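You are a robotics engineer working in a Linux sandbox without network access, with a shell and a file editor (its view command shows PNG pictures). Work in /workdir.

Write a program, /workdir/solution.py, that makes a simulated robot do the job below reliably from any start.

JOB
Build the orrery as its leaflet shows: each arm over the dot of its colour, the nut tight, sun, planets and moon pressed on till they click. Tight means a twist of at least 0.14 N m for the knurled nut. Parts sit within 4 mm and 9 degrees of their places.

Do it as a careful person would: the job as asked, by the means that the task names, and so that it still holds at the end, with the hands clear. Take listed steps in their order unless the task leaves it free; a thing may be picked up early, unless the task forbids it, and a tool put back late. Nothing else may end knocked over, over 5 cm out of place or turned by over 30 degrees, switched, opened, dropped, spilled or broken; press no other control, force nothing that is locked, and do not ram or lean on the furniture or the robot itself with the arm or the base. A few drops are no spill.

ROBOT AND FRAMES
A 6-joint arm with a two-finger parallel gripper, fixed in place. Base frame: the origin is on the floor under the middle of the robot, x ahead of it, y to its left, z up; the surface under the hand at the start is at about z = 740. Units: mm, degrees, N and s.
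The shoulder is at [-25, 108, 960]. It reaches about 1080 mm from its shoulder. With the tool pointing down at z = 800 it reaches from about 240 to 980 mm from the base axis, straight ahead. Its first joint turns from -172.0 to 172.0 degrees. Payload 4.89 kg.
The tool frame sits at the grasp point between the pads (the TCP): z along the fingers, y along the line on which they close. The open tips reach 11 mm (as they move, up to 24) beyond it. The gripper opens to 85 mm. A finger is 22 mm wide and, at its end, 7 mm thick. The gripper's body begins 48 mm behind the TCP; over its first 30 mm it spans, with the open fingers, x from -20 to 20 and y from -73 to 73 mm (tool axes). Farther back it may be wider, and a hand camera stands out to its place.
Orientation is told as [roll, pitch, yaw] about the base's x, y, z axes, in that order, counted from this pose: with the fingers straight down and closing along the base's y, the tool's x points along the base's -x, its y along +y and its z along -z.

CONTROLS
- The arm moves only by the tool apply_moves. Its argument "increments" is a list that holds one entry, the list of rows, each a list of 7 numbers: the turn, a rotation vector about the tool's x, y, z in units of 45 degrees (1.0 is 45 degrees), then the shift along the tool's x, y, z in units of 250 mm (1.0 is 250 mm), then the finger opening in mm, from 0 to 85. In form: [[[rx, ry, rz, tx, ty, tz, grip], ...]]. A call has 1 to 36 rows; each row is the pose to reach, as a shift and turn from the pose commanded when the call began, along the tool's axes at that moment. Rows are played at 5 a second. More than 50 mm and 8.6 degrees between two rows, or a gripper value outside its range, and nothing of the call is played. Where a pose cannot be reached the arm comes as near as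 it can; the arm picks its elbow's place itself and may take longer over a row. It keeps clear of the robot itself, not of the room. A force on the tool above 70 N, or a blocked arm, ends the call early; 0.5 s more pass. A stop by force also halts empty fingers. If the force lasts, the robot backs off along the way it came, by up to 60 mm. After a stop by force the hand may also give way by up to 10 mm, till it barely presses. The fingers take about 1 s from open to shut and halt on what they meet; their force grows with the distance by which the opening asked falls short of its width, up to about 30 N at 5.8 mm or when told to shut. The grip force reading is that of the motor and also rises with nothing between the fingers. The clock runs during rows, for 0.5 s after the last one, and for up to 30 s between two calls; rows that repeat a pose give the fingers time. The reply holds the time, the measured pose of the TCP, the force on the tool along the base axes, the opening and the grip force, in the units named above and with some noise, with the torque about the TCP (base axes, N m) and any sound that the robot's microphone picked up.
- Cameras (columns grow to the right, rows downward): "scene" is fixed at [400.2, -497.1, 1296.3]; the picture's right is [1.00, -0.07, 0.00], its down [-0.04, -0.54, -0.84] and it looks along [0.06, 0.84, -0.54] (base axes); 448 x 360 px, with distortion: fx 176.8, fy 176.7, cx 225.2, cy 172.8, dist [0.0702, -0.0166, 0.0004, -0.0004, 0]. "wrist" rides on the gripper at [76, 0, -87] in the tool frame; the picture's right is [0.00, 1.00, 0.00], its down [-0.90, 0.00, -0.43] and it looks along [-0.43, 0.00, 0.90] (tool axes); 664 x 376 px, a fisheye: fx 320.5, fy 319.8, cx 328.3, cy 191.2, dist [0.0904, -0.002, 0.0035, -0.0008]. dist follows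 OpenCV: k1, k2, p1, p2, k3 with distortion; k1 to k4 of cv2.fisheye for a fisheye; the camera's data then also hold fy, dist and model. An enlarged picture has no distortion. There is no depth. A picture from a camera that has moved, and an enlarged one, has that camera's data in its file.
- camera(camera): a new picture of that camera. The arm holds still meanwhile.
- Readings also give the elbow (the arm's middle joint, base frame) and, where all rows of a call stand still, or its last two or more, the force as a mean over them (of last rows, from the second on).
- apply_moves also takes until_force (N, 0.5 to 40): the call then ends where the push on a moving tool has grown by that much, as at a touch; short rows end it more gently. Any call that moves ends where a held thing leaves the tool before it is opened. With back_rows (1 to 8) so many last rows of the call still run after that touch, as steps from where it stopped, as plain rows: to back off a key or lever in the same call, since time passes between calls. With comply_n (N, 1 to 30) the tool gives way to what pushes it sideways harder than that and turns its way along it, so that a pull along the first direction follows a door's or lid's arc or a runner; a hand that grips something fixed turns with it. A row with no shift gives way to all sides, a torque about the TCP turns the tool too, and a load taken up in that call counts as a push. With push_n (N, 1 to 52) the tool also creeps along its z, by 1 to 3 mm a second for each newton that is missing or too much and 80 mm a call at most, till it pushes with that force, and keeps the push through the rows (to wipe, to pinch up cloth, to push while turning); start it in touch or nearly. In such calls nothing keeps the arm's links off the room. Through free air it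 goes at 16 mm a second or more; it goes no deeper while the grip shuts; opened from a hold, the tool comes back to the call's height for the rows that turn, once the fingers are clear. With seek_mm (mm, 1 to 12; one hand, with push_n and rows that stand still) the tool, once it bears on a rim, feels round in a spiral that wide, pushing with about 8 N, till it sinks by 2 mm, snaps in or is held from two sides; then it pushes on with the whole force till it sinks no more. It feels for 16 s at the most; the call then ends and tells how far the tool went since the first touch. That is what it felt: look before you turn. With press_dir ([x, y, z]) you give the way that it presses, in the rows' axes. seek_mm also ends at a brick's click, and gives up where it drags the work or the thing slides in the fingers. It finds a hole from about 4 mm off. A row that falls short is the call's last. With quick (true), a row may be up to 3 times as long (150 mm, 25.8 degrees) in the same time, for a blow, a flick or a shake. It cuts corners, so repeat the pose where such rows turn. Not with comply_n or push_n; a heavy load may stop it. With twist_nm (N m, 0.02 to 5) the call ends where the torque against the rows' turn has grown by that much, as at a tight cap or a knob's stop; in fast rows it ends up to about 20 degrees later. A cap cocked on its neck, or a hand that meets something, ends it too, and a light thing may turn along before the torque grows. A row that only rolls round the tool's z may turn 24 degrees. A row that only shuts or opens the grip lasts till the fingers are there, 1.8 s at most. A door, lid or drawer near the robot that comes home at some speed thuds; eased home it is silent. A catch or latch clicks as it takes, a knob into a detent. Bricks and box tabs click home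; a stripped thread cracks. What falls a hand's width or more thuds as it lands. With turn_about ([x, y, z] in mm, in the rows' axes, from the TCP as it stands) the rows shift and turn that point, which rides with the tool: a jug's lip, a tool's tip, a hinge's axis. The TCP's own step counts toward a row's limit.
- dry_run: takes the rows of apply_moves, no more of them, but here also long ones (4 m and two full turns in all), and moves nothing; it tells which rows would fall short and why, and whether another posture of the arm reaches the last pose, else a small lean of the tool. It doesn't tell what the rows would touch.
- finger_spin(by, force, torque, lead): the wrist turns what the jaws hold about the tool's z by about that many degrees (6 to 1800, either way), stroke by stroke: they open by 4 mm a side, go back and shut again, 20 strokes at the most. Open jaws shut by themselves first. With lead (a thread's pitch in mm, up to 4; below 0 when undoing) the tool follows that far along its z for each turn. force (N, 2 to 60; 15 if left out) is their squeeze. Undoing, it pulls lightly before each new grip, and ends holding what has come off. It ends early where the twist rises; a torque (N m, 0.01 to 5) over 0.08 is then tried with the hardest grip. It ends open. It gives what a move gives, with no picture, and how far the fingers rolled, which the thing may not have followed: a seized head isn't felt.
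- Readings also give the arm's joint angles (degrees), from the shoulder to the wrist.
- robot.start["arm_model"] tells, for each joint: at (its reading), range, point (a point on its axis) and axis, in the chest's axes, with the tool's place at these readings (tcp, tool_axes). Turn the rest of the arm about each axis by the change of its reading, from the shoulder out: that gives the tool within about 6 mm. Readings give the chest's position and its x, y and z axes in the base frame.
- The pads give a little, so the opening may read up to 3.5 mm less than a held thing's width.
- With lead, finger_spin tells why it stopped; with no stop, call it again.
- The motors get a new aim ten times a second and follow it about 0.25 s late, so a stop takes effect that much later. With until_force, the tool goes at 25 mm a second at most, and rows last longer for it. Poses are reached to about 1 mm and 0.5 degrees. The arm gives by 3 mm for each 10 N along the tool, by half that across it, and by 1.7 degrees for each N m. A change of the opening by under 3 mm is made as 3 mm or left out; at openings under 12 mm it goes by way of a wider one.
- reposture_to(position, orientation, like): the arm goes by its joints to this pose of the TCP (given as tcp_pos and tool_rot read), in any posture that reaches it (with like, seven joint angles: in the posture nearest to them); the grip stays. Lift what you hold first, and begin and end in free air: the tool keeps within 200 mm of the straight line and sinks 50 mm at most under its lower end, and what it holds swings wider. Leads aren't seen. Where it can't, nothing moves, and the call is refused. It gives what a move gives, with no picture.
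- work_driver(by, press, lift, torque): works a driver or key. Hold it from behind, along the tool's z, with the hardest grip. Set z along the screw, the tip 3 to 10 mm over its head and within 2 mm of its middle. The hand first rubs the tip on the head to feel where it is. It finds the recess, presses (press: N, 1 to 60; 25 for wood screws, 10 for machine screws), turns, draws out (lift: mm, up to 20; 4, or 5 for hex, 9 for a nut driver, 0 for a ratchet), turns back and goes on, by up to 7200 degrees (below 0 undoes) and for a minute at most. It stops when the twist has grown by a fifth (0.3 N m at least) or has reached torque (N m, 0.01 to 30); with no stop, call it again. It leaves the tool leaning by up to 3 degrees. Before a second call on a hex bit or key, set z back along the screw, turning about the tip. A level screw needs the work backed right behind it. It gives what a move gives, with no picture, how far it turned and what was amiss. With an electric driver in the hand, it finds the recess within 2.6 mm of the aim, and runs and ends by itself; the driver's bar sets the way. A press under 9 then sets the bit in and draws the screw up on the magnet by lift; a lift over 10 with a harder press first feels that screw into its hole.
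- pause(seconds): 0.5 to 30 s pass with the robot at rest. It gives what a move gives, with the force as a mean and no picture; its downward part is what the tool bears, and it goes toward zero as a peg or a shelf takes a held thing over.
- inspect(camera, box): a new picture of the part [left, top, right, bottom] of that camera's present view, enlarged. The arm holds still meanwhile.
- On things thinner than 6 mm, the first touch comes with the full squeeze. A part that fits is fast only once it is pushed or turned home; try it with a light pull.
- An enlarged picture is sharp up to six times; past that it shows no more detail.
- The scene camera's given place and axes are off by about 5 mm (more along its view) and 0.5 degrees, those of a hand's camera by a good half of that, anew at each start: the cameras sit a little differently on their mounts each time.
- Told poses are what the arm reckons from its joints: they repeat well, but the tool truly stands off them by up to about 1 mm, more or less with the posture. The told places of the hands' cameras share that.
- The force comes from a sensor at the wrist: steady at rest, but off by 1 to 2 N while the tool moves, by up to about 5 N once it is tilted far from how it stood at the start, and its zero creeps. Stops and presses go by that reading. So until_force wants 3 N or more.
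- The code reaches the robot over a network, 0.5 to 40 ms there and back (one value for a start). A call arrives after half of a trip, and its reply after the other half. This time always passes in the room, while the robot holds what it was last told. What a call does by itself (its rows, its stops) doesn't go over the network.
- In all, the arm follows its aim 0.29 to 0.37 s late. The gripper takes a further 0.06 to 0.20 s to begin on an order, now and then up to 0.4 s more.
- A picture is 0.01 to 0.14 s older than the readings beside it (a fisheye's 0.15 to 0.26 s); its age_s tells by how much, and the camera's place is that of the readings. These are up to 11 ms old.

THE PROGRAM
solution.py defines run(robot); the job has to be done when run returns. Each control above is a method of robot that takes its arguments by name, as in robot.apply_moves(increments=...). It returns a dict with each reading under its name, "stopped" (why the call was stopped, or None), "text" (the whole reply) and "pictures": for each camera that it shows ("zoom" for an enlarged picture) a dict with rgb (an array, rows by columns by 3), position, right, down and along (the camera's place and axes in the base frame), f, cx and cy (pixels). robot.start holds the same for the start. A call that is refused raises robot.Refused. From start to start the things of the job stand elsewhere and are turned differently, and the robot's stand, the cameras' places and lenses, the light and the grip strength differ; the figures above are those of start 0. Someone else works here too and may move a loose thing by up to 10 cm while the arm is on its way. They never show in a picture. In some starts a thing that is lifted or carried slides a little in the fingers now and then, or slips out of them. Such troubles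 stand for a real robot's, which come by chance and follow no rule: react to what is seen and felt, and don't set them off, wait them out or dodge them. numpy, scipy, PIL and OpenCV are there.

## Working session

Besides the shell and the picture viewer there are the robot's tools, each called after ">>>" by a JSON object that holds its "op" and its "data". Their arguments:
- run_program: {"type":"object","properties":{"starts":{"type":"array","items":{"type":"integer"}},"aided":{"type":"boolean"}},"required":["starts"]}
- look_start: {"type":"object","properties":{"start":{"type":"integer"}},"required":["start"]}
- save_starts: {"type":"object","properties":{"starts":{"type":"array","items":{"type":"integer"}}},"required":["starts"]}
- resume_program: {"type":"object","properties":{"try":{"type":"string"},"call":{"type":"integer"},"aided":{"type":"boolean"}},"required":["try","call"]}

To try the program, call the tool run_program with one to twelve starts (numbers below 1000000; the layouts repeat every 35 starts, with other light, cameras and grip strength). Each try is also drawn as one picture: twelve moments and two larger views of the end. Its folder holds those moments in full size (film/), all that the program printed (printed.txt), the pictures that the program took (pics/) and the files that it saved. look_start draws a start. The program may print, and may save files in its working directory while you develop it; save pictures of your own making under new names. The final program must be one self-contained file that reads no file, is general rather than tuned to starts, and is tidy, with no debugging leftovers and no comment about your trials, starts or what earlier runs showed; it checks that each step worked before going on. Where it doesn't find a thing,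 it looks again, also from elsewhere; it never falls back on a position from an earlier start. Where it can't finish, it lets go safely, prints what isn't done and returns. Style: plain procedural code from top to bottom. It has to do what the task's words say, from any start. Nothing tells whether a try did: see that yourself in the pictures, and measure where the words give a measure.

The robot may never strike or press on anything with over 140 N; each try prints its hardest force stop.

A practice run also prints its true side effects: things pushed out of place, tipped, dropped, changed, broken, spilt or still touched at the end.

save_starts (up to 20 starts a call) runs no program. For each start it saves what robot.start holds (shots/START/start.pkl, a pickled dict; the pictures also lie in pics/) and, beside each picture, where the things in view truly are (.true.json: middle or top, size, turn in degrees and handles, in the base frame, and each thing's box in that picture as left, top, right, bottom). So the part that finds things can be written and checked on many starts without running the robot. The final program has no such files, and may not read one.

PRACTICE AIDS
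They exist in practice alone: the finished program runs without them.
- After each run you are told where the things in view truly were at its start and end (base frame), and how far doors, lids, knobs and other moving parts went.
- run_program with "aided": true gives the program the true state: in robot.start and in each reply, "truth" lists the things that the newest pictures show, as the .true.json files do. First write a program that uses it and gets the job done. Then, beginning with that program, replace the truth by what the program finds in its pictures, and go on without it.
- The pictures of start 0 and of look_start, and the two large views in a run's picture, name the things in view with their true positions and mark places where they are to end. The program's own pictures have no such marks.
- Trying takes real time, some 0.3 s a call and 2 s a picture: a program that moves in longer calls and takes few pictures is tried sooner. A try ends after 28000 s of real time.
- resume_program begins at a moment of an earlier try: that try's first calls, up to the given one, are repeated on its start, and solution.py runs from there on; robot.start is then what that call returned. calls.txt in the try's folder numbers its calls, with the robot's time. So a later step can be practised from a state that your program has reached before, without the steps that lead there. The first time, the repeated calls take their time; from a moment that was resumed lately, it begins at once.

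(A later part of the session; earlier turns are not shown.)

```bash
cd /workdir && cat src/f_base.py src/g_parts.py
```

```text
# ---------------------------------------------------------------- colours

HUES = {"red": (-10, 20, 0.5), "purple": (52, 30, 0.22), "blue": (128, 32, 0.18), "green": (-140, 27, 0.28),
        "orange": (-51, 15, 0.6), "yellow": (-84, 15, 0.65), "brass": (-72, 32, 0.45)}
WHITE_TINT, BLACK_TINT = np.array([-0.25, 0.2]), np.array([-0.1, 0.12])


def log_colours(view):
    logs = np.log(cv2.GaussianBlur(view.rgb.astype(np.float32), (0, 0), 0.8) + 6)
    return np.dstack([logs[..., 0] - logs[..., 1], logs[..., 2] - logs[..., 1], logs.mean(-1)])


def tints(view):
    """For each pixel: how much redder, bluer and brighter it is than the table (logarithms)."""
    if not hasattr(view, "tint"):
        view.tint = log_colours(view) - state.wood
        wood = (length(view.tint[..., :2]) < 0.05) & (np.abs(view.tint[..., 2]) < 0.6)
        if wood.mean() > 0.12:
            view.tint[..., 2] -= np.median(view.tint[wood, 2])
    return view.tint


def likeness(tint, colour):
    """How much tints look like a colour, from 0 to 1."""
    off = tint[..., :2] - WHITE_TINT
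    if colour in ("black", "white"):
        shade = -0.35 - tint[..., 2] if colour == "black" else tint[..., 2] - 0.3
        return (np.clip(shade / 0.25, 0, 1) * np.clip((0.42 - length(off)) / 0.12, 0, 1)).astype(np.float32)
    hue, spread, least = HUES[colour]
    wrong = np.abs(wrapped(np.degrees(np.arctan2(off[..., 1], off[..., 0])) - hue))
    return (np.clip((length(off) - least) / 0.15, 0, 1) * np.clip((spread - wrong) / 8, 0, 1)).astype(np.float32)


def tints_at(views, points):
    """The tints of points in all views that show them."""
    return np.vstack([sample(tints(view), pixels)[shown(view, pixels)]
                      for view in views for pixels in [project(view, points)]])


def colour_costs(samples):
    """For each colour of the arms, how badly it fits tints of which glare may have paled many."""
    off = samples[:, :2] - WHITE_TINT
    vivid = np.median(off[length(off) >= np.median(length(off))], 0)
    costs = {colour: abs(wrapped(bearing(vivid) - hue)) / 25 + 4 * max(0.0, 1.4 * least - length(vivid))
             for colour, (hue, _, least) in HUES.items()}
    return np.array([costs.get(colour, 3.5 * length(np.median(samples[:, :2], 0) - BLACK_TINT)) for colour in ARMS])


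# ---------------------------------------------------------------- the base and the camera's mount

def dial_outline(place, view=None):
    """The six dots of a dial at place = (x, y, yaw). A fourth number tells how much higher than it is the dial seems."""
    middle = at_height(place, DIAL + sum(place[3:]))
    return np.vstack([circle(middle + heading(place[2] + 60 * k) * DOT_CIRCLE, DOT_RADIUS, count=24) for k in range(6)])


def fit_dial(view, place, reach):
    shift, _ = best_shift([view], lambda _: dial_outline(place), reach, 1.0)
    return fit_outline([view], dial_outline, [*(place[:2] + shift[:2]), *place[2:]], (2.5, 1.5, 1.0, 0.6), doubt=10.0)


def spot_dial(view, middle, radius):
    """The place of the dial within radius of middle, if the view shows it."""
    grid = level_grid(middle[:2] - radius, int(radius / 0.75), 1.5, DIAL)
    yaws = np.arange(0.0, 60.0, 4.0)
    maps = outline_maps([view], grid, [dial_outline([0, 0, yaw]) for yaw in yaws])
    for point, _ in peaks(maps.max(0), grid, 3, 0.15):
        column, row = ((point - grid[0, 0])[:2] / 1.5).round().astype(int)
        place, quality = fit_dial(view, np.r_[point[:2], yaws[maps[:, row, column].argmax()]], 2)
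        if quality > 0.55:
            return place
    return None


def dot_costs(views, place):
    """For each dot of a dial, how badly each colour fits it, in the views in which the column does not hide it."""
    costs, rises = [], np.arange(0, THREAD_TOP - DIAL, 4.0)
    for dot in at_height(place, DIAL) + heading(place[2] + 60 * np.arange(6)) * DOT_CIRCLE:
        sights = [dot + np.outer(rises, (view.eye - dot) / (view.eye - dot)[2]) for view in views]
        clear = [view for view, sight in zip(views, sights) if length(sight[:, :2] - place[:2]).min() > 14]
        samples = tints_at(clear, circle(dot, 5.0, count=12)[:, :3]) if clear else []
        costs.append(np.minimum(colour_costs(samples), 4.0) if len(samples) else np.zeros(6))
    return costs


def read_dots(views, place):
    """The bearing of each colour's dot, counted from the dial's yaw."""
    return {list(ARMS)[colour]: 60.0 * k for k, colour in zip(*linear_sum_assignment(dot_costs(views, place)))}


def fit_mount(views, places):
    """How the camera sits on its mount, from views of the dial from several sides."""
    found = [find_edges(view, dial_outline(place), 0.6) for view, place in zip(views, places)]

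    def gaps(x):
        outline = dial_outline(x[:3])[:, :3]
        for view in views:
            remount(view, x[3:])
        return np.concatenate([((project(view, outline) - edges.pixels) * edges.normals).sum(1) * edges.scale * edges.weight
                               for view, edges in zip(views, found)] + [x[3:6] / 30, x[6:] / 3])

    fit = least_squares(gaps, np.r_[places[-1][:3], state.mount], loss="soft_l1", f_scale=0.2)
    return fit.x[:3], fit.x[3:], np.sqrt(np.mean(gaps(fit.x) ** 2))


# ---------------------------------------------------------------- the parts
# A ring (gear, arm, nut) is at the middle of its underside, a sphere at the middle of its ball.
# Its axes have z upwards as it is mounted, and x along an arm's bar or towards a flat of the hole.

def drum(radius, low, high, x=0.0):
    """Points on an upright cylinder."""
    flat = np.mgrid[-radius:radius:2.0, -radius:radius:2.0, 0:1].reshape(3, -1).T
    rim = heading(np.linspace(0, 360, int(3 * radius) + 3)) * radius
    return [x, 0, 0] + np.vstack([flat[length(flat) < radius] + UP * z for z in (low, high)]
                                 + [rim + UP * z for z in np.linspace(low, high, int((high - low) / 6) + 2)])


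def globe(radius, count):
    """Points on a ball."""
    z = np.linspace(-1, 1, count)[:, None]
    return radius * (heading(137.508 * np.arange(count)) * np.sqrt(1 - z ** 2) + UP * z)


def make_arm(colour):
    reach, height = ARMS[colour]
    posts = [reach] + [MOON_POST] * (colour == "blue")
    collar = height - PIN_LENGTH
    shape = [drum(HUB_RADIUS, 0, 12)] + [drum(4, 0, BAR_HEIGHT, x) for x in np.arange(15, posts[-1], 5.0)]
    for x, foot in zip(posts, (FOOT_RADIUS, 7.2)):
        shape += [drum(foot, 0, BAR_HEIGHT, x), drum(POST_RADIUS, 0, height, x), drum(COLLAR_RADIUS, collar - 3, collar, x)]
    return Record(name=colour + " arm", kind="arm", colour=colour, width=2 * HUB_RADIUS, height=12.0,
                  reach=reach, posts=posts, collar=collar, shape=np.vstack(shape))


def make_sphere(name):
    colour, radius = SPHERES[name]
    stem, sleeve, brim = radius + SLEEVE, 8.0 if name == "sun" else 6.0, 20.0 if colour == "purple" else 0.0
    shape = [globe(0.96 * radius, int(4 * radius ** 2)), drum(sleeve, -stem, -radius), drum(max(brim, 1.0), -0.8, 0.8)]
    return Record(name=name, kind="sphere", colour=colour, width=2 * max(radius, brim), radius=radius, stem=stem,
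                  sleeve=sleeve, brim=brim, shape=np.vstack(shape))


def make_parts():
    """The parts by name, in the order in which they are mounted."""
    rings = [Record(name="gear", kind="gear", width=54.0, height=10.0, shape=np.vstack([drum(27, 0, 6), drum(13, 0, 10)])),
             *map(make_arm, ARMS), Record(name="nut", kind="nut", width=27.0, height=12.0, shape=drum(13.5, 0, 12))]
    for i, ring in enumerate(rings):
        ring.seat, ring.pivot = SEAT + sum(below.height for below in rings[:i]), getattr(ring, "reach", 0.0)
    parts = rings + [make_sphere(name) for name in SPHERES]
    for part in parts:
        part.at, part.axes, part.mounted, part.fell = None, np.eye(3), False, False
        part.tries, part.failed = 0, []
    return {part.name: part for part in parts}


def cloud(part, at, axes):
    return part.shape @ axes.T + at


def on_table(part, spot, axes):
    """Where a part with these axes is when it rests on a spot of the table."""
    return at_height(spot, TABLE - cloud(part, np.zeros(3), axes)[:, 2].min())


def mounted_pose(part):
    """Where a part belongs on the orrery."""
    if part.kind != "sphere":
        return at_height(state.base, part.seat), turn(UP, state.base[2] + (state.dots[part.colour] if part.kind == "arm" else 0))
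    return pin_place(part) + UP * (part.stem - PIN_LENGTH), np.eye(3)


def pin_place(part):
    """The top of the pin that takes a sphere."""
    if part.name == "sun":
        return at_height(state.base, THREAD_TOP)
    colour, out = ("blue", MOON_POST) if part.name == "moon" else (part.colour, ARMS[part.colour][0])
    return at_height(state.base, PIN_TOP) + heading(state.base[2] + state.dots[colour]) * out


def top_outline(part):
    """The edges of a ring's upper face, in its own axes."""
    top = UP * part.height
    if part.kind == "nut":
        return np.vstack([circle(top, 12.5), circle(top, 3.3, count=24)])
    return np.vstack([circle(top, HUB_RADIUS), hexagon(top, HOLE_FLATS)])


def bar_outline(part, far):
    return np.vstack([line([17, side, BAR_HEIGHT], [far, side, BAR_HEIGHT], 10) for side in (-4, 4)])


def sphere_outline(part, at, axis, eye):
    """The ball's rim (48 points), then the edges of the sleeve and of the planet's ring, as seen from eye."""
    end = at - axis * part.stem
    mouth = np.vstack([circle(end, part.sleeve, axis, 20), circle(end, part.sleeve - 4, axis, 8)])
    if (eye - end) @ axis > 0:
        mouth[:, 6] = (mouth[:, :3] - end) @ (eye - end) > 0
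        mouth[20:, 6] = 0
    outline = np.vstack([ball_rim(at, part.radius, eye), mouth,
                         rod_sides(end + axis * 0.7, end + axis * 8, part.sleeve, eye)])
    if part.brim:
        face = axis * np.sign((eye - at) @ axis) * 0.8
        crossing = eye + (outline[:, :3] - eye) * (((at - eye) @ axis) / ((outline[:, :3] - eye) @ axis))[:, None]
        outline[((outline[:, :3] - at) @ face < 0) & (length(crossing - at) < part.brim + 0.5), 6] = 0
        outline = np.vstack([outline, circle(at + face, part.brim, axis, 48)])
    sight = unit(outline[48:, :3] - eye)
    behind = (length(np.cross(sight, at - eye)) < part.radius + 0.4) & (length(outline[48:, :3] - eye) > length(at - eye))
    outline[48:][behind, 6] = 0
    return outline


def part_outline(part, at, axes, eye):
    if part.kind == "sphere":
        return sphere_outline(part, at, axes[:, 2], eye)
    return placed(top_outline(part), at, axes)


def fit_part(views, part, at, axes, doubt, reaches=(1.5, 0.9, 0.5, 0.35), frame=np.eye(3), outline=part_outline):
    """Fits a part's pose to pictures. doubt is for three shifts and three turns in the given frame."""
    def pose(x):
        return at + frame @ x[:3], Rotation.from_rotvec(frame @ x[3:], degrees=True).as_matrix() @ axes

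    x, quality = fit_outline(views, lambda x, view: outline(part, *pose(x), view.eye), np.zeros(6), reaches,
                             np.array(doubt))
    return *pose(x), quality


def sleeve_foot(part, at, tilt):
    """The height of the lowest point of a sphere's sleeve."""
    return at[2] - part.stem * np.cos(np.radians(tilt)) - part.sleeve * np.sin(np.radians(tilt))


def fit_sphere(views, part, at):
    """The pose of a sphere whose ball is near at, and how well the views bear it out."""
    def evidence(at, axes):
        foot = sleeve_foot(part, at, angle_between(axes[:, :, 2], UP)) - TABLE
        total = 10 * np.minimum(foot + 1.5, 0) - 1.5 * np.clip(foot, 0, 4)
        for view in views:
            outlines = np.array([sphere_outline(part, at, one[:, 2], view.eye)[48:] for one in axes])
            total += (edge_score(view, outlines, view.focal[0] / 600) - 0.25) * outlines[..., 6].sum(-1)
            sleeves = at - axes[:, None, :, 2] * (part.radius + np.array([3.0, 5.0, 7.0]))[:, None]
            brass = likeness(sample(tints(view), project(view, sleeves)), "brass").mean(1)
            total += (brass - 0.5) * outlines[:, 28:44, 6].sum(-1) / 2
        return total

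    def rim(x, view):
        return ball_rim(x, part.radius, view.eye)

    rises, reach = np.arange(max(TABLE + part.radius - 1 - at[2], -26), 27, 2.0), max(part.radius, 7.0)
    centres = [fit_anywhere(views, rim, at, rises, reach)[0]]
    standing = centres[0]
    if part.brim:
        centres.append(fit_outline(views, rim, at, (3.5, 2.0, 1.0, 0.5), 10.0)[0])
        standing = fit_anywhere(views, lambda x, view: sphere_outline(part, x, UP, view.eye), at, rises, 7.0)[0]
    lying = np.array([turn(UP, yaw) @ turn([0, 1, 0], tilt) for tilt in (45, 58, 68, 77, 86, 97, 109, 128, 148, 162, 175)
                      for yaw in range(0, 360, 6 if tilt < 120 else 15)])
    fits = [fit_part(views, part, standing, np.eye(3), [3, 3, 3, 0.01, 0.01, 0.01])]
    fits += [fit_part(views, part, centre, lying[i], [2, 2, 2, 4, 4, 6], (1.0, 0.6, 0.35))
             for centre in centres for i in np.argsort(-evidence(centre, lying))[:4]]
    merits = [evidence(at, axes[None])[0] + 60 * quality + 6 * (i == 0) for i, (at, axes, quality) in enumerate(fits)]
    return fits[int(np.argmax(merits))]


def fit_ring(views, part, at, yaw):
    """The pose of a ring that lies flat near at, and how well the views bear it out."""
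    def outline_of(x, view):
        bar = [bar_outline(part, part.reach - 13)] if part.kind == "arm" else []
        return placed(np.vstack([top_outline(part)] + bar), x[:3], turn(UP, x[3]))

    at = at + best_shift(views[:1], lambda _: placed(top_outline(part)[:40], at, np.eye(3)), 2.5)[0]
    if part.kind == "gear":
        yaw = max(np.arange(0.0, 60.0, 3.0), key=lambda a: sum(edge_score(view, outline_of([*at, a], view)) for view in views))
    x, quality = fit_outline(views, outline_of, [*at, yaw], (1.5, 0.9, 0.5, 0.35), np.array([4, 4, 1.0, 5]))
    return x[:3], turn(UP, x[3]), quality


def arm_direction(views, part, at):
    """The bearing at which the views show this arm's bar leaving a hub at this place, and how clearly."""
    shape = np.vstack([bar_outline(part, part.reach - 13), circle([part.reach, 0, BAR_HEIGHT], FOOT_RADIUS, count=14)])
    yaws = np.arange(0.0, 360.0, 1.0)
    outlines = np.array([placed(shape, at, turn(UP, yaw)) for yaw in yaws])
    scores = np.array([edge_score(view, outlines, max(1.5, view.focal[0] / 350)) for view in views])
    scores = np.sort(scores, 0)[-3:].mean(0)
    yaw = yaws[scores.argmax()]
    painted = np.vstack([line([20, 0, BAR_HEIGHT], [part.reach - 15, 0, BAR_HEIGHT], 12),
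                         circle([part.reach, 0, BAR_HEIGHT], 7.5, count=8)])
    paint = tints_at(views, placed(painted, at, turn(UP, yaw))[:, :3])
    costs = colour_costs(paint) if len(paint) else np.full(6, 9.0)
    return yaw, scores.max() * (list(ARMS)[costs.argmin()] == part.colour)


def look_alikes(part):
    """Places on other parts and on the dial that could be taken for this part."""
    places = []
    for other in state.parts.values():
        if other is not part and other.at is not None and other.kind != "sphere":
            spots = [0] + (other.posts if other.kind == "arm" else [])
            places += [other.at + other.axes[:, 0] * out for out in spots
                       if part.kind != "sphere" or other.kind == "arm"]
    if part.kind == "sphere" and part.colour in state.dots:
        places.append(dot_place(part.colour))
    if part.colour == "yellow" if part.kind == "sphere" else True:
        places.append(at_height(state.base, DIAL))
    return np.array([place[:2] for place in places] + [[1e6, 1e6]])


def dot_place(colour):
    return at_height(state.base, DIAL) + heading(state.base[2] + state.dots[colour]) * DOT_CIRCLE


def ball_map(views, grid, part):
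    """How much each point of a grid looks like the middle of the part's ball."""
    step = length(grid[0, 1] - grid[0, 0])
    half = int((1.25 * part.radius + 5) / step)
    out = length(np.mgrid[-half:half + 1, -half:half + 1].T) * step
    inner, outer = out < part.radius - 1, (out > 1.25 * part.radius + 1) & (out < half * step)
    kernel = (inner / inner.sum() - 1.3 * outer / outer.sum()).astype(np.float32)
    total, count = np.zeros((2, *grid.shape[:2]), np.float32)
    for window, like, free in from_above(views, lambda view: likeness(tints(view), part.colour), grid):
        free = cv2.erode(free, disc(0.7 * part.radius / step))
        total[window] += free * cv2.filter2D(like, -1, kernel)
        count[window] += free
    return total / (count + 0.3)


def sightings(views, part, middle, radius):
    """Places within about radius of middle where the views may show a part, the likeliest first."""
    def grid_at(z, step):
        return level_grid(middle[:2] - radius, int(2 * radius / step), step, z)

    found = []
    if part.kind == "sphere":
        for z in [middle[2]] if middle[2] > HEX_TOP else TABLE + 0.9 * part.radius + np.array([0, 11, 23]):
            grid = grid_at(z, 1.0 if radius < 200 else 2.0)
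            found += [(at, score, 0.0) for at, score in peaks(ball_map(views, grid, part), grid, 8, 0.2)]
    else:
        outer, inner = {"gear": (26.0, 6.5), "arm": (HUB_RADIUS, 6.5), "nut": (12.7, 3.3)}[part.kind]
        on_dial = [level_grid(state.base[:2] - 85, 170, 1.0, DIAL + part.height)] if part.fell else []
        for grid in [grid_at(TABLE + part.height, 1.0)] + on_dial:
            scores = outline_maps(views, grid, [circle(np.zeros(3), r, count=64) for r in (outer, inner)])
            scores = np.sqrt(np.maximum(scores, 0.02).prod(0))
            for at, score in peaks(scores, grid, 14, 0.17):
                at = at - UP * part.height
                yaw, clear = arm_direction(views, part, at) if part.kind == "arm" else (0.0, 1.0)
                found += [(at, score * clear, yaw)] * bool(clear > 0.25)
    taken, best = look_alikes(part), []
    for at, score, yaw in sorted(found, key=lambda sighting: -sighting[1]):
        if length(taken - at[:2]).min() > 11 or at[2] > HEX_TOP:
            best.append(Record(at=at, yaw=yaw, score=score))
            taken = np.vstack([taken, at[:2]])
    return best
```

```bash
cd /workdir && cat src/g_qfallen.py src/h_map.py src/i_move.py
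```

```text
# ---------------------------------------------------------------- rings that have fallen and lie anyhow

def drum_outline(low, high, radius, eye, around, along):
    """The rims and sides of cylinders between the points low and high, as seen from eye."""
    low, high = low[..., None, :], high[..., None, :]
    axis = unit(high - low)
    side = unit(np.cross(axis, eye - low))
    front, a = np.cross(side, axis), np.linspace(0, 2 * np.pi, around, endpoint=False)[:, None] + 0.1
    pieces = [(end + radius * (np.cos(a) * side + np.sin(a) * front), np.cos(a) * front - np.sin(a) * side,
               (((eye - end) * facing).sum(-1, keepdims=True) > 0) | (np.sin(a) > 0)) for end, facing in ((low, -axis), (high, axis))]
    pieces += [(low + (high - low) * np.linspace(0.15, 0.85, along)[:, None] + radius * edge, axis, 1.0) for edge in (side, -side)]
    return np.concatenate([np.concatenate([points, tangents + 0 * points, visible + 0 * points[..., :1]], -1)
                           for points, tangents, visible in pieces], -2)


def ring_outline(part, at, axes, eye, detail=2):
    """The edges of a whole ring, for any number of poses."""
    def point(x, z):
        return at + axes[..., 0] * x + axes[..., 2] * z

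    drums = {"gear": [(0, 0, 6, 26, 10, 1), (0, 6, 10, 13, 8, 0), (0, 0, 10, 6.5, 4, 0)],
             "nut": [(0, 0, 12, 13, 12, 2), (0, 0, 12, 3.3, 4, 0)], "arm": [(0, 0, 12, HUB_RADIUS, 8, 1)]}[part.kind]
    outlines = []
    if part.kind == "arm":
        drums.append((part.reach, 0, BAR_HEIGHT, FOOT_RADIUS, 6, 0))
        for x in part.posts:
            drums += [(x, 6, part.collar - 3, POST_RADIUS, 0, 5), (x, part.collar - 3, part.collar, COLLAR_RADIUS, 2, 0)]
        side = unit(np.cross(axes[..., 0], eye - at))
        half = 4 * np.abs((side * axes[..., 1]).sum(-1)) + 2 * np.abs((side * axes[..., 2]).sum(-1))
        outlines.append(drum_outline(point(5, 2), point(part.reach - 3, 2), half[..., None, None], eye, 0, 8 * detail))
    outlines += [drum_outline(point(x, low), point(x, high), radius, eye, around * detail, along * detail)
                 for x, low, high, radius, around, along in drums]
    return np.concatenate(outlines, -2)


def edge_field(view, blur):
    """For twelve directions, how clear an edge across each lies within about blur mm of each pixel, from 0 to 255."""
    if getattr(view, "blur", None) != blur:
        _, cosine, sine = edge_tensor(colours(view))
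        strength = 255 * np.clip((np.hypot(cosine, sine) ** 0.5 - 2) / 4, 0, 1)
        direction, size = np.degrees(np.arctan2(sine, cosine)) / 2, blur * view.focal[0] / (view.eye[2] - TABLE)
        fields = (strength * np.clip(1.7 - np.abs(wrapped(direction - 15 * k, 180)) / 15, 0, 1) for k in range(12))
        view.field = np.array([cv2.GaussianBlur(cv2.dilate(np.uint8(one), disc(size)), (0, 0), size / 2) for one in fields])
        view.blur = blur
    return view.field


def pose_scores(views, part, at, axes, blur):
    """How well each of many poses of a ring lies on the edges of the views that show it."""
    total, count = np.zeros(len(at)), np.zeros(len(at))
    for view in views:
        inside = np.nonzero(shown(view, project(view, at + axes[..., 0] * part.pivot / 2)))[0]
        for some in np.array_split(inside, len(inside) // 1000 + 1) if len(inside) else []:
            outlines = ring_outline(part, at[some], axes[some], view.eye, 1)
            pixels, normals = outline_pixels(view, outlines)
            seen = usable(view, outlines, pixels)
            column, row = np.moveaxis((pixels * seen[..., None] + 0.5).astype(int), -1, 0)
            direction = (np.degrees(np.arctan2(normals[..., 1], normals[..., 0])) / 15).round().astype(int) % 12
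            marks = np.where(seen, edge_field(view, blur)[direction, row, column] / 255, 0.3 * outlines[..., 6])
            total[some] += marks.sum(-1) / outlines[..., 6].sum(-1)
            count[some] += 1
    return total / np.maximum(count, 2)


def evolve(views, part, at, axes, blur):
    """Varies guessed poses by about blur mm and keeps the twenty best, the best first."""
    parents = np.arange(len(at)).repeat(25)
    spread = 0.8 * blur * (np.arange(len(parents)) % 25 > 0)[:, None] * state.random.normal(size=(len(parents), 6))
    pivot = at[parents] + axes[parents, :, 0] * part.pivot + spread[:, :3]
    axes = axes[parents] @ Rotation.from_rotvec(spread[:, 3:] / [20, part.pivot + 15, part.pivot + 15]).as_matrix()
    at = pivot - axes[..., 0] * part.pivot
    best = np.argsort(-pose_scores(views, part, at, axes, blur))[:20]
    return at[best], axes[best]


def foot_sightings(views, part, middle, radius):
    """Places where the views may show the coloured foot of an arm, the likeliest first."""
    foot, found, best = Record(colour=part.colour, radius=8.0), [], []
    for z in TABLE + np.arange(4.0, 100, 6):
        grid = level_grid(middle[:2] - radius, int(radius), 2.0, z)
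        found += peaks(ball_map(views, grid, foot), grid, 6, 0.08)
    taken = [dot_place(part.colour)] + [other.at for other in state.parts.values() if other.kind == "sphere" and other.at is not None]
    for at, _ in sorted(found, key=lambda peak: -peak[1] * (0.3 if length(np.array(taken) - peak[0]).min() < 14 else 1.0)):
        if all(length((at - other) * [1, 1, 0.5]) > 13 for other in best):
            best.append(at)
    return best[:5]


def covered(views, points):
    """Which points the views show something else at than the bare table."""
    seen = [(shown(view, pixels), length(sample(tints(view), pixels)[:, :2]) < 0.07)
            for view in views for pixels in [project(view, points)]]
    return sum(visible & bare for visible, bare in seen) < 0.3 * sum(visible for visible, _ in seen)


def side_guesses(views, part, middle, radius):
    """An arm on its side on the table, wherever that is covered at the hub, along the bar and up the post."""
    hubs = level_grid(middle[:2] - radius, int(radius / 1.5), 3.0, TABLE + HUB_RADIUS).reshape(-1, 3)
    on_the_table = cv2.dilate(state.table.astype(np.uint8), disc(14 / CELL))[cells(hubs)] > 0
    hubs = hubs[on_the_table & covered(views, hubs) & (length(hubs[:, :2] - state.base[:2]) > 82)]
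    for roll in (92, -92):
        axes = np.array([turn(UP, yaw) @ turn([1, 0, 0], roll) for yaw in range(0, 360, 2)])
        for some in np.array_split(hubs, len(hubs) // 500 + 1):
            turned = np.tile(axes, (len(some), 1, 1))
            at = some.repeat(len(axes), 0) - turned[:, :, 2] * part.height / 2
            for x, z in ((1, 0.05), (1, 0.95), (0.5, 0.05), (1, 0.5)):
                fits = covered(views, at + turned @ [x * part.reach, 0, z * part.collar])
                at, turned = at[fits], turned[fits]
            yield at, turned


def arm_guesses(views, part, middle, radius):
    """All ways in which an arm may lie on its side, or anyhow with its foot where one is seen."""
    yield from side_guesses(views, part, middle, radius)
    axes = Rotation.from_euler("xyz", np.mgrid[-180:180:20, -40:41:8, 0:360:4].reshape(3, -1).T, degrees=True).as_matrix()
    for foot in foot_sightings(views, part, middle, radius):
        at = foot - axes @ [part.reach, 0, 2]
        above = (at[:, 2] > TABLE - 8) & (foot[2] + axes[:, 2, 2] * ARMS[part.colour][1] > TABLE - 6)
        yield at[above], axes[above]


def wheel_guesses(views, part, middle, radius):
    """The gear or nut flat, aslant or on edge, on the table, a board or the dial, wherever the table is not bare."""
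    places = level_grid(middle[:2] - radius, int(radius / 1.5), 3.0, 0).reshape(-1, 3)
    places = places[KDTree(look_alikes(part)).query(places[:, :2])[0] > 11]
    for tilt, yaws in ((0, [0]), (25, range(0, 360, 90)), (90, range(0, 180, 20))):
        for level in (TABLE, TABLE + 11, DIAL):
            centres = places + UP * (level + part.width / 2 * np.sin(np.radians(tilt)) + part.height / 2 * np.cos(np.radians(tilt)))
            centres = centres[covered(views, centres)]
            for axes in (turn(heading(yaw), tilt) for yaw in yaws):
                yield centres - axes[:, 2] * part.height / 2, np.tile(axes, (len(centres), 1, 1))


def settled(part, at, axes, quality):
    """The fit of an arm that nearly lies on the bare table is laid on it, and counts for more."""
    if part.kind == "arm":
        hull = ConvexHull(part.shape)
        a, b, c = np.moveaxis(part.shape[hull.simplices], 1, 0)
        faces = hull.equations[length(np.cross(b - a, c - a)) > 450, :3] @ axes.T
        turned = swing(faces[faces[:, 2].argmin()], -UP) @ axes
        rest = on_table(part, at + (axes - turned) @ part.shape.mean(0), turned)
        if length(cloud(part, rest, turned) - cloud(part, at, axes)).max() < 4:
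            return rest, turned, quality + 0.08
    return at, axes, quality


def fit_fallen(views, part, middle, radius):
    """Poses of a ring fallen within radius of middle, each with how well the views bear it out; the best first."""
    if part.kind == "sphere" or not part.fell:
        return []
    views, guesses, groups, fits = list(map(copy, views)), [(np.zeros((1, 3)), [np.eye(3)], [0.0])], [], []
    for at, axes in (arm_guesses if part.kind == "arm" else wheel_guesses)(views, part, middle, radius):
        scores = pose_scores(views, part, at, axes, 2.0)
        best = np.argsort(-scores)[:4000]
        guesses.append((at[best], axes[best], scores[best]))
    at, axes, scores = map(np.concatenate, zip(*guesses))
    pivots = at + axes[..., 0] * part.pivot
    while len(groups) < 14 and scores.max() > 0:
        apart = np.maximum(length(at - at[scores.argmax()]), length(pivots - pivots[scores.argmax()]))
        alike = apart < 9 + 0.3 * part.pivot
        best = np.argsort(-scores * alike)[:20]
        groups.append((at[best], axes[best]))
        scores[alike] = 0
    for blur in (2.0, 1.4, 1.0, 0.7, 0.5):
        groups = [evolve(views, part, at, axes, blur) for at, axes in groups]
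    for at, axes in groups:
        seeing = [view for view in views if shown(view, project(view, cloud(part, at[0], axes[0]))).mean() > 0.6]
        if len(seeing) > 1:
            fits.append(settled(part, *fit_part(seeing, part, at[0], axes[0], [3, 3, 3, 5, 5, 5], outline=ring_outline)))
        else:
            fits.append((at[0], axes[0], 0.0))
    return sorted(fits, key=lambda fit: -fit[2])


# ---------------------------------------------------------------- what stands in the way
# Maps hold, for each cell of the table, the height of what stands there, or 0.

CELL, MAP_CELLS = 2.0, 720
LEVELS = np.array([0, 4, 9, 14, 20, 26, 33, 41, 50, 60, 72, 86, 100, 115, 130, 150, 180, 220, 260, 300.0])
BASE_SHAPE = np.vstack([drum(78, TABLE, DIAL), drum(20, DIAL, SEAT), drum(3, SEAT, THREAD_TOP)])


def cells(points):
    index = np.clip(((points[..., :2] - state.corner) / CELL + 0.5).astype(int), 0, MAP_CELLS - 1)
    return index[..., 1], index[..., 0]


def cells_behind(view, labels):
    """For each level and cell, the label of the pixel that lies in line with it."""
    pixels = grid_pixels(view, level_grid(view.eye[:2] - 900, 900, CELL, TABLE))
    flat = cv2.remap(labels.astype(np.uint8), pixels, None, cv2.INTER_NEAREST)
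    covered = []
    for scale in (view.eye[2] - TABLE) / (view.eye[2] - TABLE - LEVELS):
        offset = ((state.corner - view.eye[:2]) * scale + 900) / CELL
        covered.append(cv2.warpAffine(flat, np.c_[np.eye(2) * scale, offset], (MAP_CELLS, MAP_CELLS),
                                      flags=cv2.INTER_NEAREST | cv2.WARP_INVERSE_MAP))
    return np.array(covered)


def map_clutter(views):
    """Maps the bare table, and how high things may stand: as high as few views see past them to the table or a board."""
    state.corner = state.base[:2] - MAP_CELLS * CELL / 2
    empty, seen = np.zeros((2, len(LEVELS), MAP_CELLS, MAP_CELLS), np.uint8)
    for view in map(copy, views):
        tint, clear = tints(view), cv2.dilate(finger_mask(view), disc(6)) == 0
        table = (length(tint[..., :2]) < 0.085) & (tint[..., 2] > -0.75) & (tint[..., 2] < 0.42)
        board = (length((tint[..., :2] - [-0.06, -0.18]) / [0.2, 0.135]) < 1) & (tint[..., 2] > -0.8)
        table = cv2.morphologyEx(table.astype(np.uint8), cv2.MORPH_OPEN, disc(view.focal[0] / 90))
        board = cv2.morphologyEx(board.astype(np.uint8), cv2.MORPH_OPEN, disc(view.focal[0] / 45))
        behind = cells_behind(view, clear * (1 + np.where(table, 2, board)))
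        empty += behind >= np.where(LEVELS < 14, 3, 2)[:, None, None]
        seen += behind > 0
    solid = [empty[i] < (0.2 if level < 14 else 0.4) * seen[i] for i, level in enumerate(LEVELS[:-1])]
    heights = LEVELS[np.logical_and.accumulate(solid).sum(0)].astype(np.float32)
    heights = np.minimum(heights, 150 + CELL * cv2.distanceTransform((heights > 50).astype(np.uint8), cv2.DIST_L2, 3))
    heights = np.maximum(heights, cv2.morphologyEx(heights * (heights > 50), cv2.MORPH_CLOSE, disc(5)))
    state.clutter = (TABLE + heights) * (heights > 0)
    state.table = empty[0] > 0.4 * seen[0]
    forget_clutter(BASE_SHAPE + at_height(state.base, 0))


def forget_clutter(points):
    """Takes a thing whose place is known off the map of the clutter."""
    under = np.zeros(state.clutter.shape, np.uint8)
    under[cells(points)] = 1
    under = cv2.dilate(under, disc(2)) > 0
    state.clutter[under], state.table[under] = 0, True


def height_map(without=None, built=()):
    """The clutter, the base and the parts, but for one; those in built are taken as mounted."""
    heights = state.clutter.copy()
    clouds = [BASE_SHAPE + at_height(state.base, 0)]
    for part in state.parts.values():
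        if part is not without and (part.mounted or part.name in built):
            clouds.append(cloud(part, *mounted_pose(part)))
        elif part is not without and part is not state.held and part.at is not None:
            clouds.append(cloud(part, part.at, part.axes))
    points = np.vstack(clouds)
    np.maximum.at(heights, cells(points), points[:, 2])
    return heights


def widened(heights, margin):
    grown = cv2.dilate(heights, disc(margin / CELL))
    return grown + 0.7 * margin * (grown > 0)


def link_heights(heights):
    """A map of how low the middle line of the arm's links may pass."""
    coarse = np.maximum(cv2.dilate(heights, np.ones((4, 4)))[2::4, 2::4], TABLE)
    low = np.max([cv2.dilate(coarse, disc(out / CELL / 4)) + up for out, up in ((24, 62), (40, 50), (48, 40), (56, 25), (64, 5))], 0)
    return low.repeat(4, 0).repeat(4, 1)


def obstacles(without=None, built=()):
    """Height maps for the links and, with ever wider margins, for the hand."""
    heights = height_map(without, built)
    return Record(links=link_heights(heights), touch=np.maximum(widened(heights, 1.5), TABLE + 0.9),
                  near=[widened(heights, margin) for margin in (4.0, 8.0, 16.0)])


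def box_points(low, high, step):
    counts = (np.subtract(high, low) / step).astype(int) + 2
    points = np.stack(np.meshgrid(*map(np.linspace, low, high, counts)), -1).reshape(-1, 3)
    return points[np.any((points == low) | (points == high), 1)]


@lru_cache
def hand_shape(*widths):
    """Points on the hand in its own axes, with the fingers at each of these openings."""
    half = [box_points(low, high, 4.0 if i < 2 else 7.0) for width in widths for i, (low, high) in enumerate(hand_boxes(width))]
    half += [box_points([-22, 0, -88], [22, 56 + max(widths) / 4, -48], 7.0),
             box_points([40, 0, -124], [103, 17, -80], 7.0), box_points([-61, 0, -124], [-38, 18, -80], 7.0)]
    half = np.vstack(half)
    return np.vstack([half, half * [1, -1, 1], drum(43, -200, -86)[::5]])


def link_depth(links, p, R):
    """How far the wrist and forearm dip into a map of link heights."""
    chain = posture(p, R).chain
    points = np.linspace(chain[:-1], chain[1:], 20)
    return (links[cells(points)] - points[..., 2]).max()


def crowding(maps, p, R, body, care=1.0):
    """How near the arm and the points of body (in the tool's axes) come to things; 10 or more is a touch."""
    points = p + body @ R.T
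    where, cost = cells(points), (max(link_depth(maps.links, p, R), 0.0) / 3) ** 2
    for weight, heights in zip((10.0, 3.0 * care, care, 0.4 * care), [maps.touch] + maps.near):
        depth = np.clip(heights[where] - points[:, 2], 0, 40)
        cost += weight * (min(depth.max() * 3, 1) + depth.sum() / 2000)
    return cost


def free_spots(part, room):
    """Places of bare table with room for a part, well within reach and clear of the finished orrery, the nearest first."""
    orrery = np.vstack([cloud(other, *mounted_pose(other)) for other in state.parts.values()])
    taken = np.zeros(state.clutter.shape, np.uint8)
    taken[cells(orrery)] = 1
    bare = state.table & (height_map(part) == 0) & (cv2.dilate(taken, disc(45 / CELL)) == 0)
    free = CELL * cv2.distanceTransform(bare.astype(np.uint8), cv2.DIST_L2, 5)[::6, ::6]
    grid = level_grid(state.corner, MAP_CELLS, CELL, TABLE)[::6, ::6]
    reach, aside = length((grid - state.arm.origin)[..., :2]), length(grid[..., :2] - state.base[:2])
    points = grid[(free > room) & (reach > 400) & (reach < 860) & (aside > 170) & (aside < 450)]
    spots = []
    while len(points) and len(spots) < 30:
        spots.append(points[(length(points[:, :2] - part.at[:2]) + length(points[:, :2] - state.base[:2])).argmin()])
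        points = points[length(points - spots[-1]) > 40]
    return spots


# ---------------------------------------------------------------- moving about
# A hold is the pose of a held part in the tool's axes.

def held_pose():
    return state.p + state.R @ state.hold[0], state.R @ state.hold[1]


def pose_for(hold, at, axes):
    """The tool's pose that gives a part, held so, this pose."""
    R = axes @ hold[1].T
    return at - R @ hold[0], R


def within_reach(p, R):
    """Whether the tool can come down to a pose from above."""
    return reachable(p, R, 10) and reachable(at_height(p, max(p[2] + 50, TABLE + 170)), R, 6)


def cruising_heights():
    """A map of how low the hand may pass. It leaves room for things that have been moved since they were seen."""
    spread = 270 if any(part.mounted for part in state.parts.values() if part.kind == "arm") else 130
    floor = np.full(state.clutter.shape, TABLE + 105, np.float32)
    row, column = cells(state.base)
    cv2.circle(floor, (int(column), int(row)), int(spread / CELL), float(THREAD_TOP + 12), -1)
    return np.maximum(widened(height_map(), 22), floor)


def way_over(heights, body, p0, R0, p1, R1):
    """Poses that take body over a map from one pose to another, or to straight above it."""
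    poses, links = straight_way(p0, R0, at_height(p1, p0[2]), R1, 32), link_heights(height_map()) + 15
    z = np.array([p[2] + (heights[cells(points)] - points[:, 2]).max() for p, R in poses for points in [p + body @ R.T]])
    for _ in range(2):
        z += [np.clip(link_depth(links, at_height(p, height), R), 0, 40) for (p, R), height in zip(poses, z)]
    z[0], z[-1] = max(z[0], p0[2]), max(z[-1], p1[2])
    z = np.minimum(np.maximum.accumulate(z), np.maximum.accumulate(z[::-1])[::-1])
    rows = np.arange(len(z))
    z = (z - 30 * np.abs(rows - rows[:, None])).max(1)
    way = straight_way(p0, R0, at_height(p0, z[0]), R0, 25)[1:] if z[0] > p0[2] + 0.5 else []
    way += [(at_height(p, height), R) for (p, R), height in zip(poses[1:], z[1:])]
    return way


def fly(p, R):
    """Takes the hand over all that is in the way to a pose, or to straight above it."""
    heights, body = cruising_heights(), hand_shape(round(state.width), round(state.width if state.held else state.grip))
    if state.held:
        body = np.vstack([body, cloud(state.held, *state.hold)])
    way = way_over(heights, body, *state.aim, p, R)
    if not all(reachable(*pose, 1) for pose in way):
        pan = pan_of((p + state.p) / 2)
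        way = way_over(heights, body, *state.aim, at_height(state.arm.origin + heading(pan) * 620, 960), tool_frame(pan))
        way += way_over(heights, body, *way[-1], p, R)
        if not all(reachable(*pose, 1) for pose in way):
            raise Trouble("the arm cannot get there")
    if not follow(way):
        raise Trouble("the arm was stopped on its way")


def approach(p, R, leeway=2.5):
    """Flies to above a pose and comes down to it, stopping at a touch."""
    fly(p, R)
    if length(state.p - p) > 1.6:
        move(p, R, step=10, until_force=5)
    print('short', state.p - p) if length(state.p - p) > 1.6 else 0 #dbg
    if length(state.p - p) > leeway:
        raise Trouble("the hand met something on its way down")


def go_to_see(point, distance, yaw, lean, raised):
    """Takes the camera to the view of a point that is nearest to the one asked and within reach."""
    for aside in (0, 25, -25, 50, -50, 90, -90):
        for slant in (lean, 0, -12, -24, 12, 24):
            pose = viewing_pose(point, distance, yaw + aside, slant, raised)
            if reachable(*pose, 15):
                return approach(*pose)
    raise Trouble("the camera cannot get there")
```

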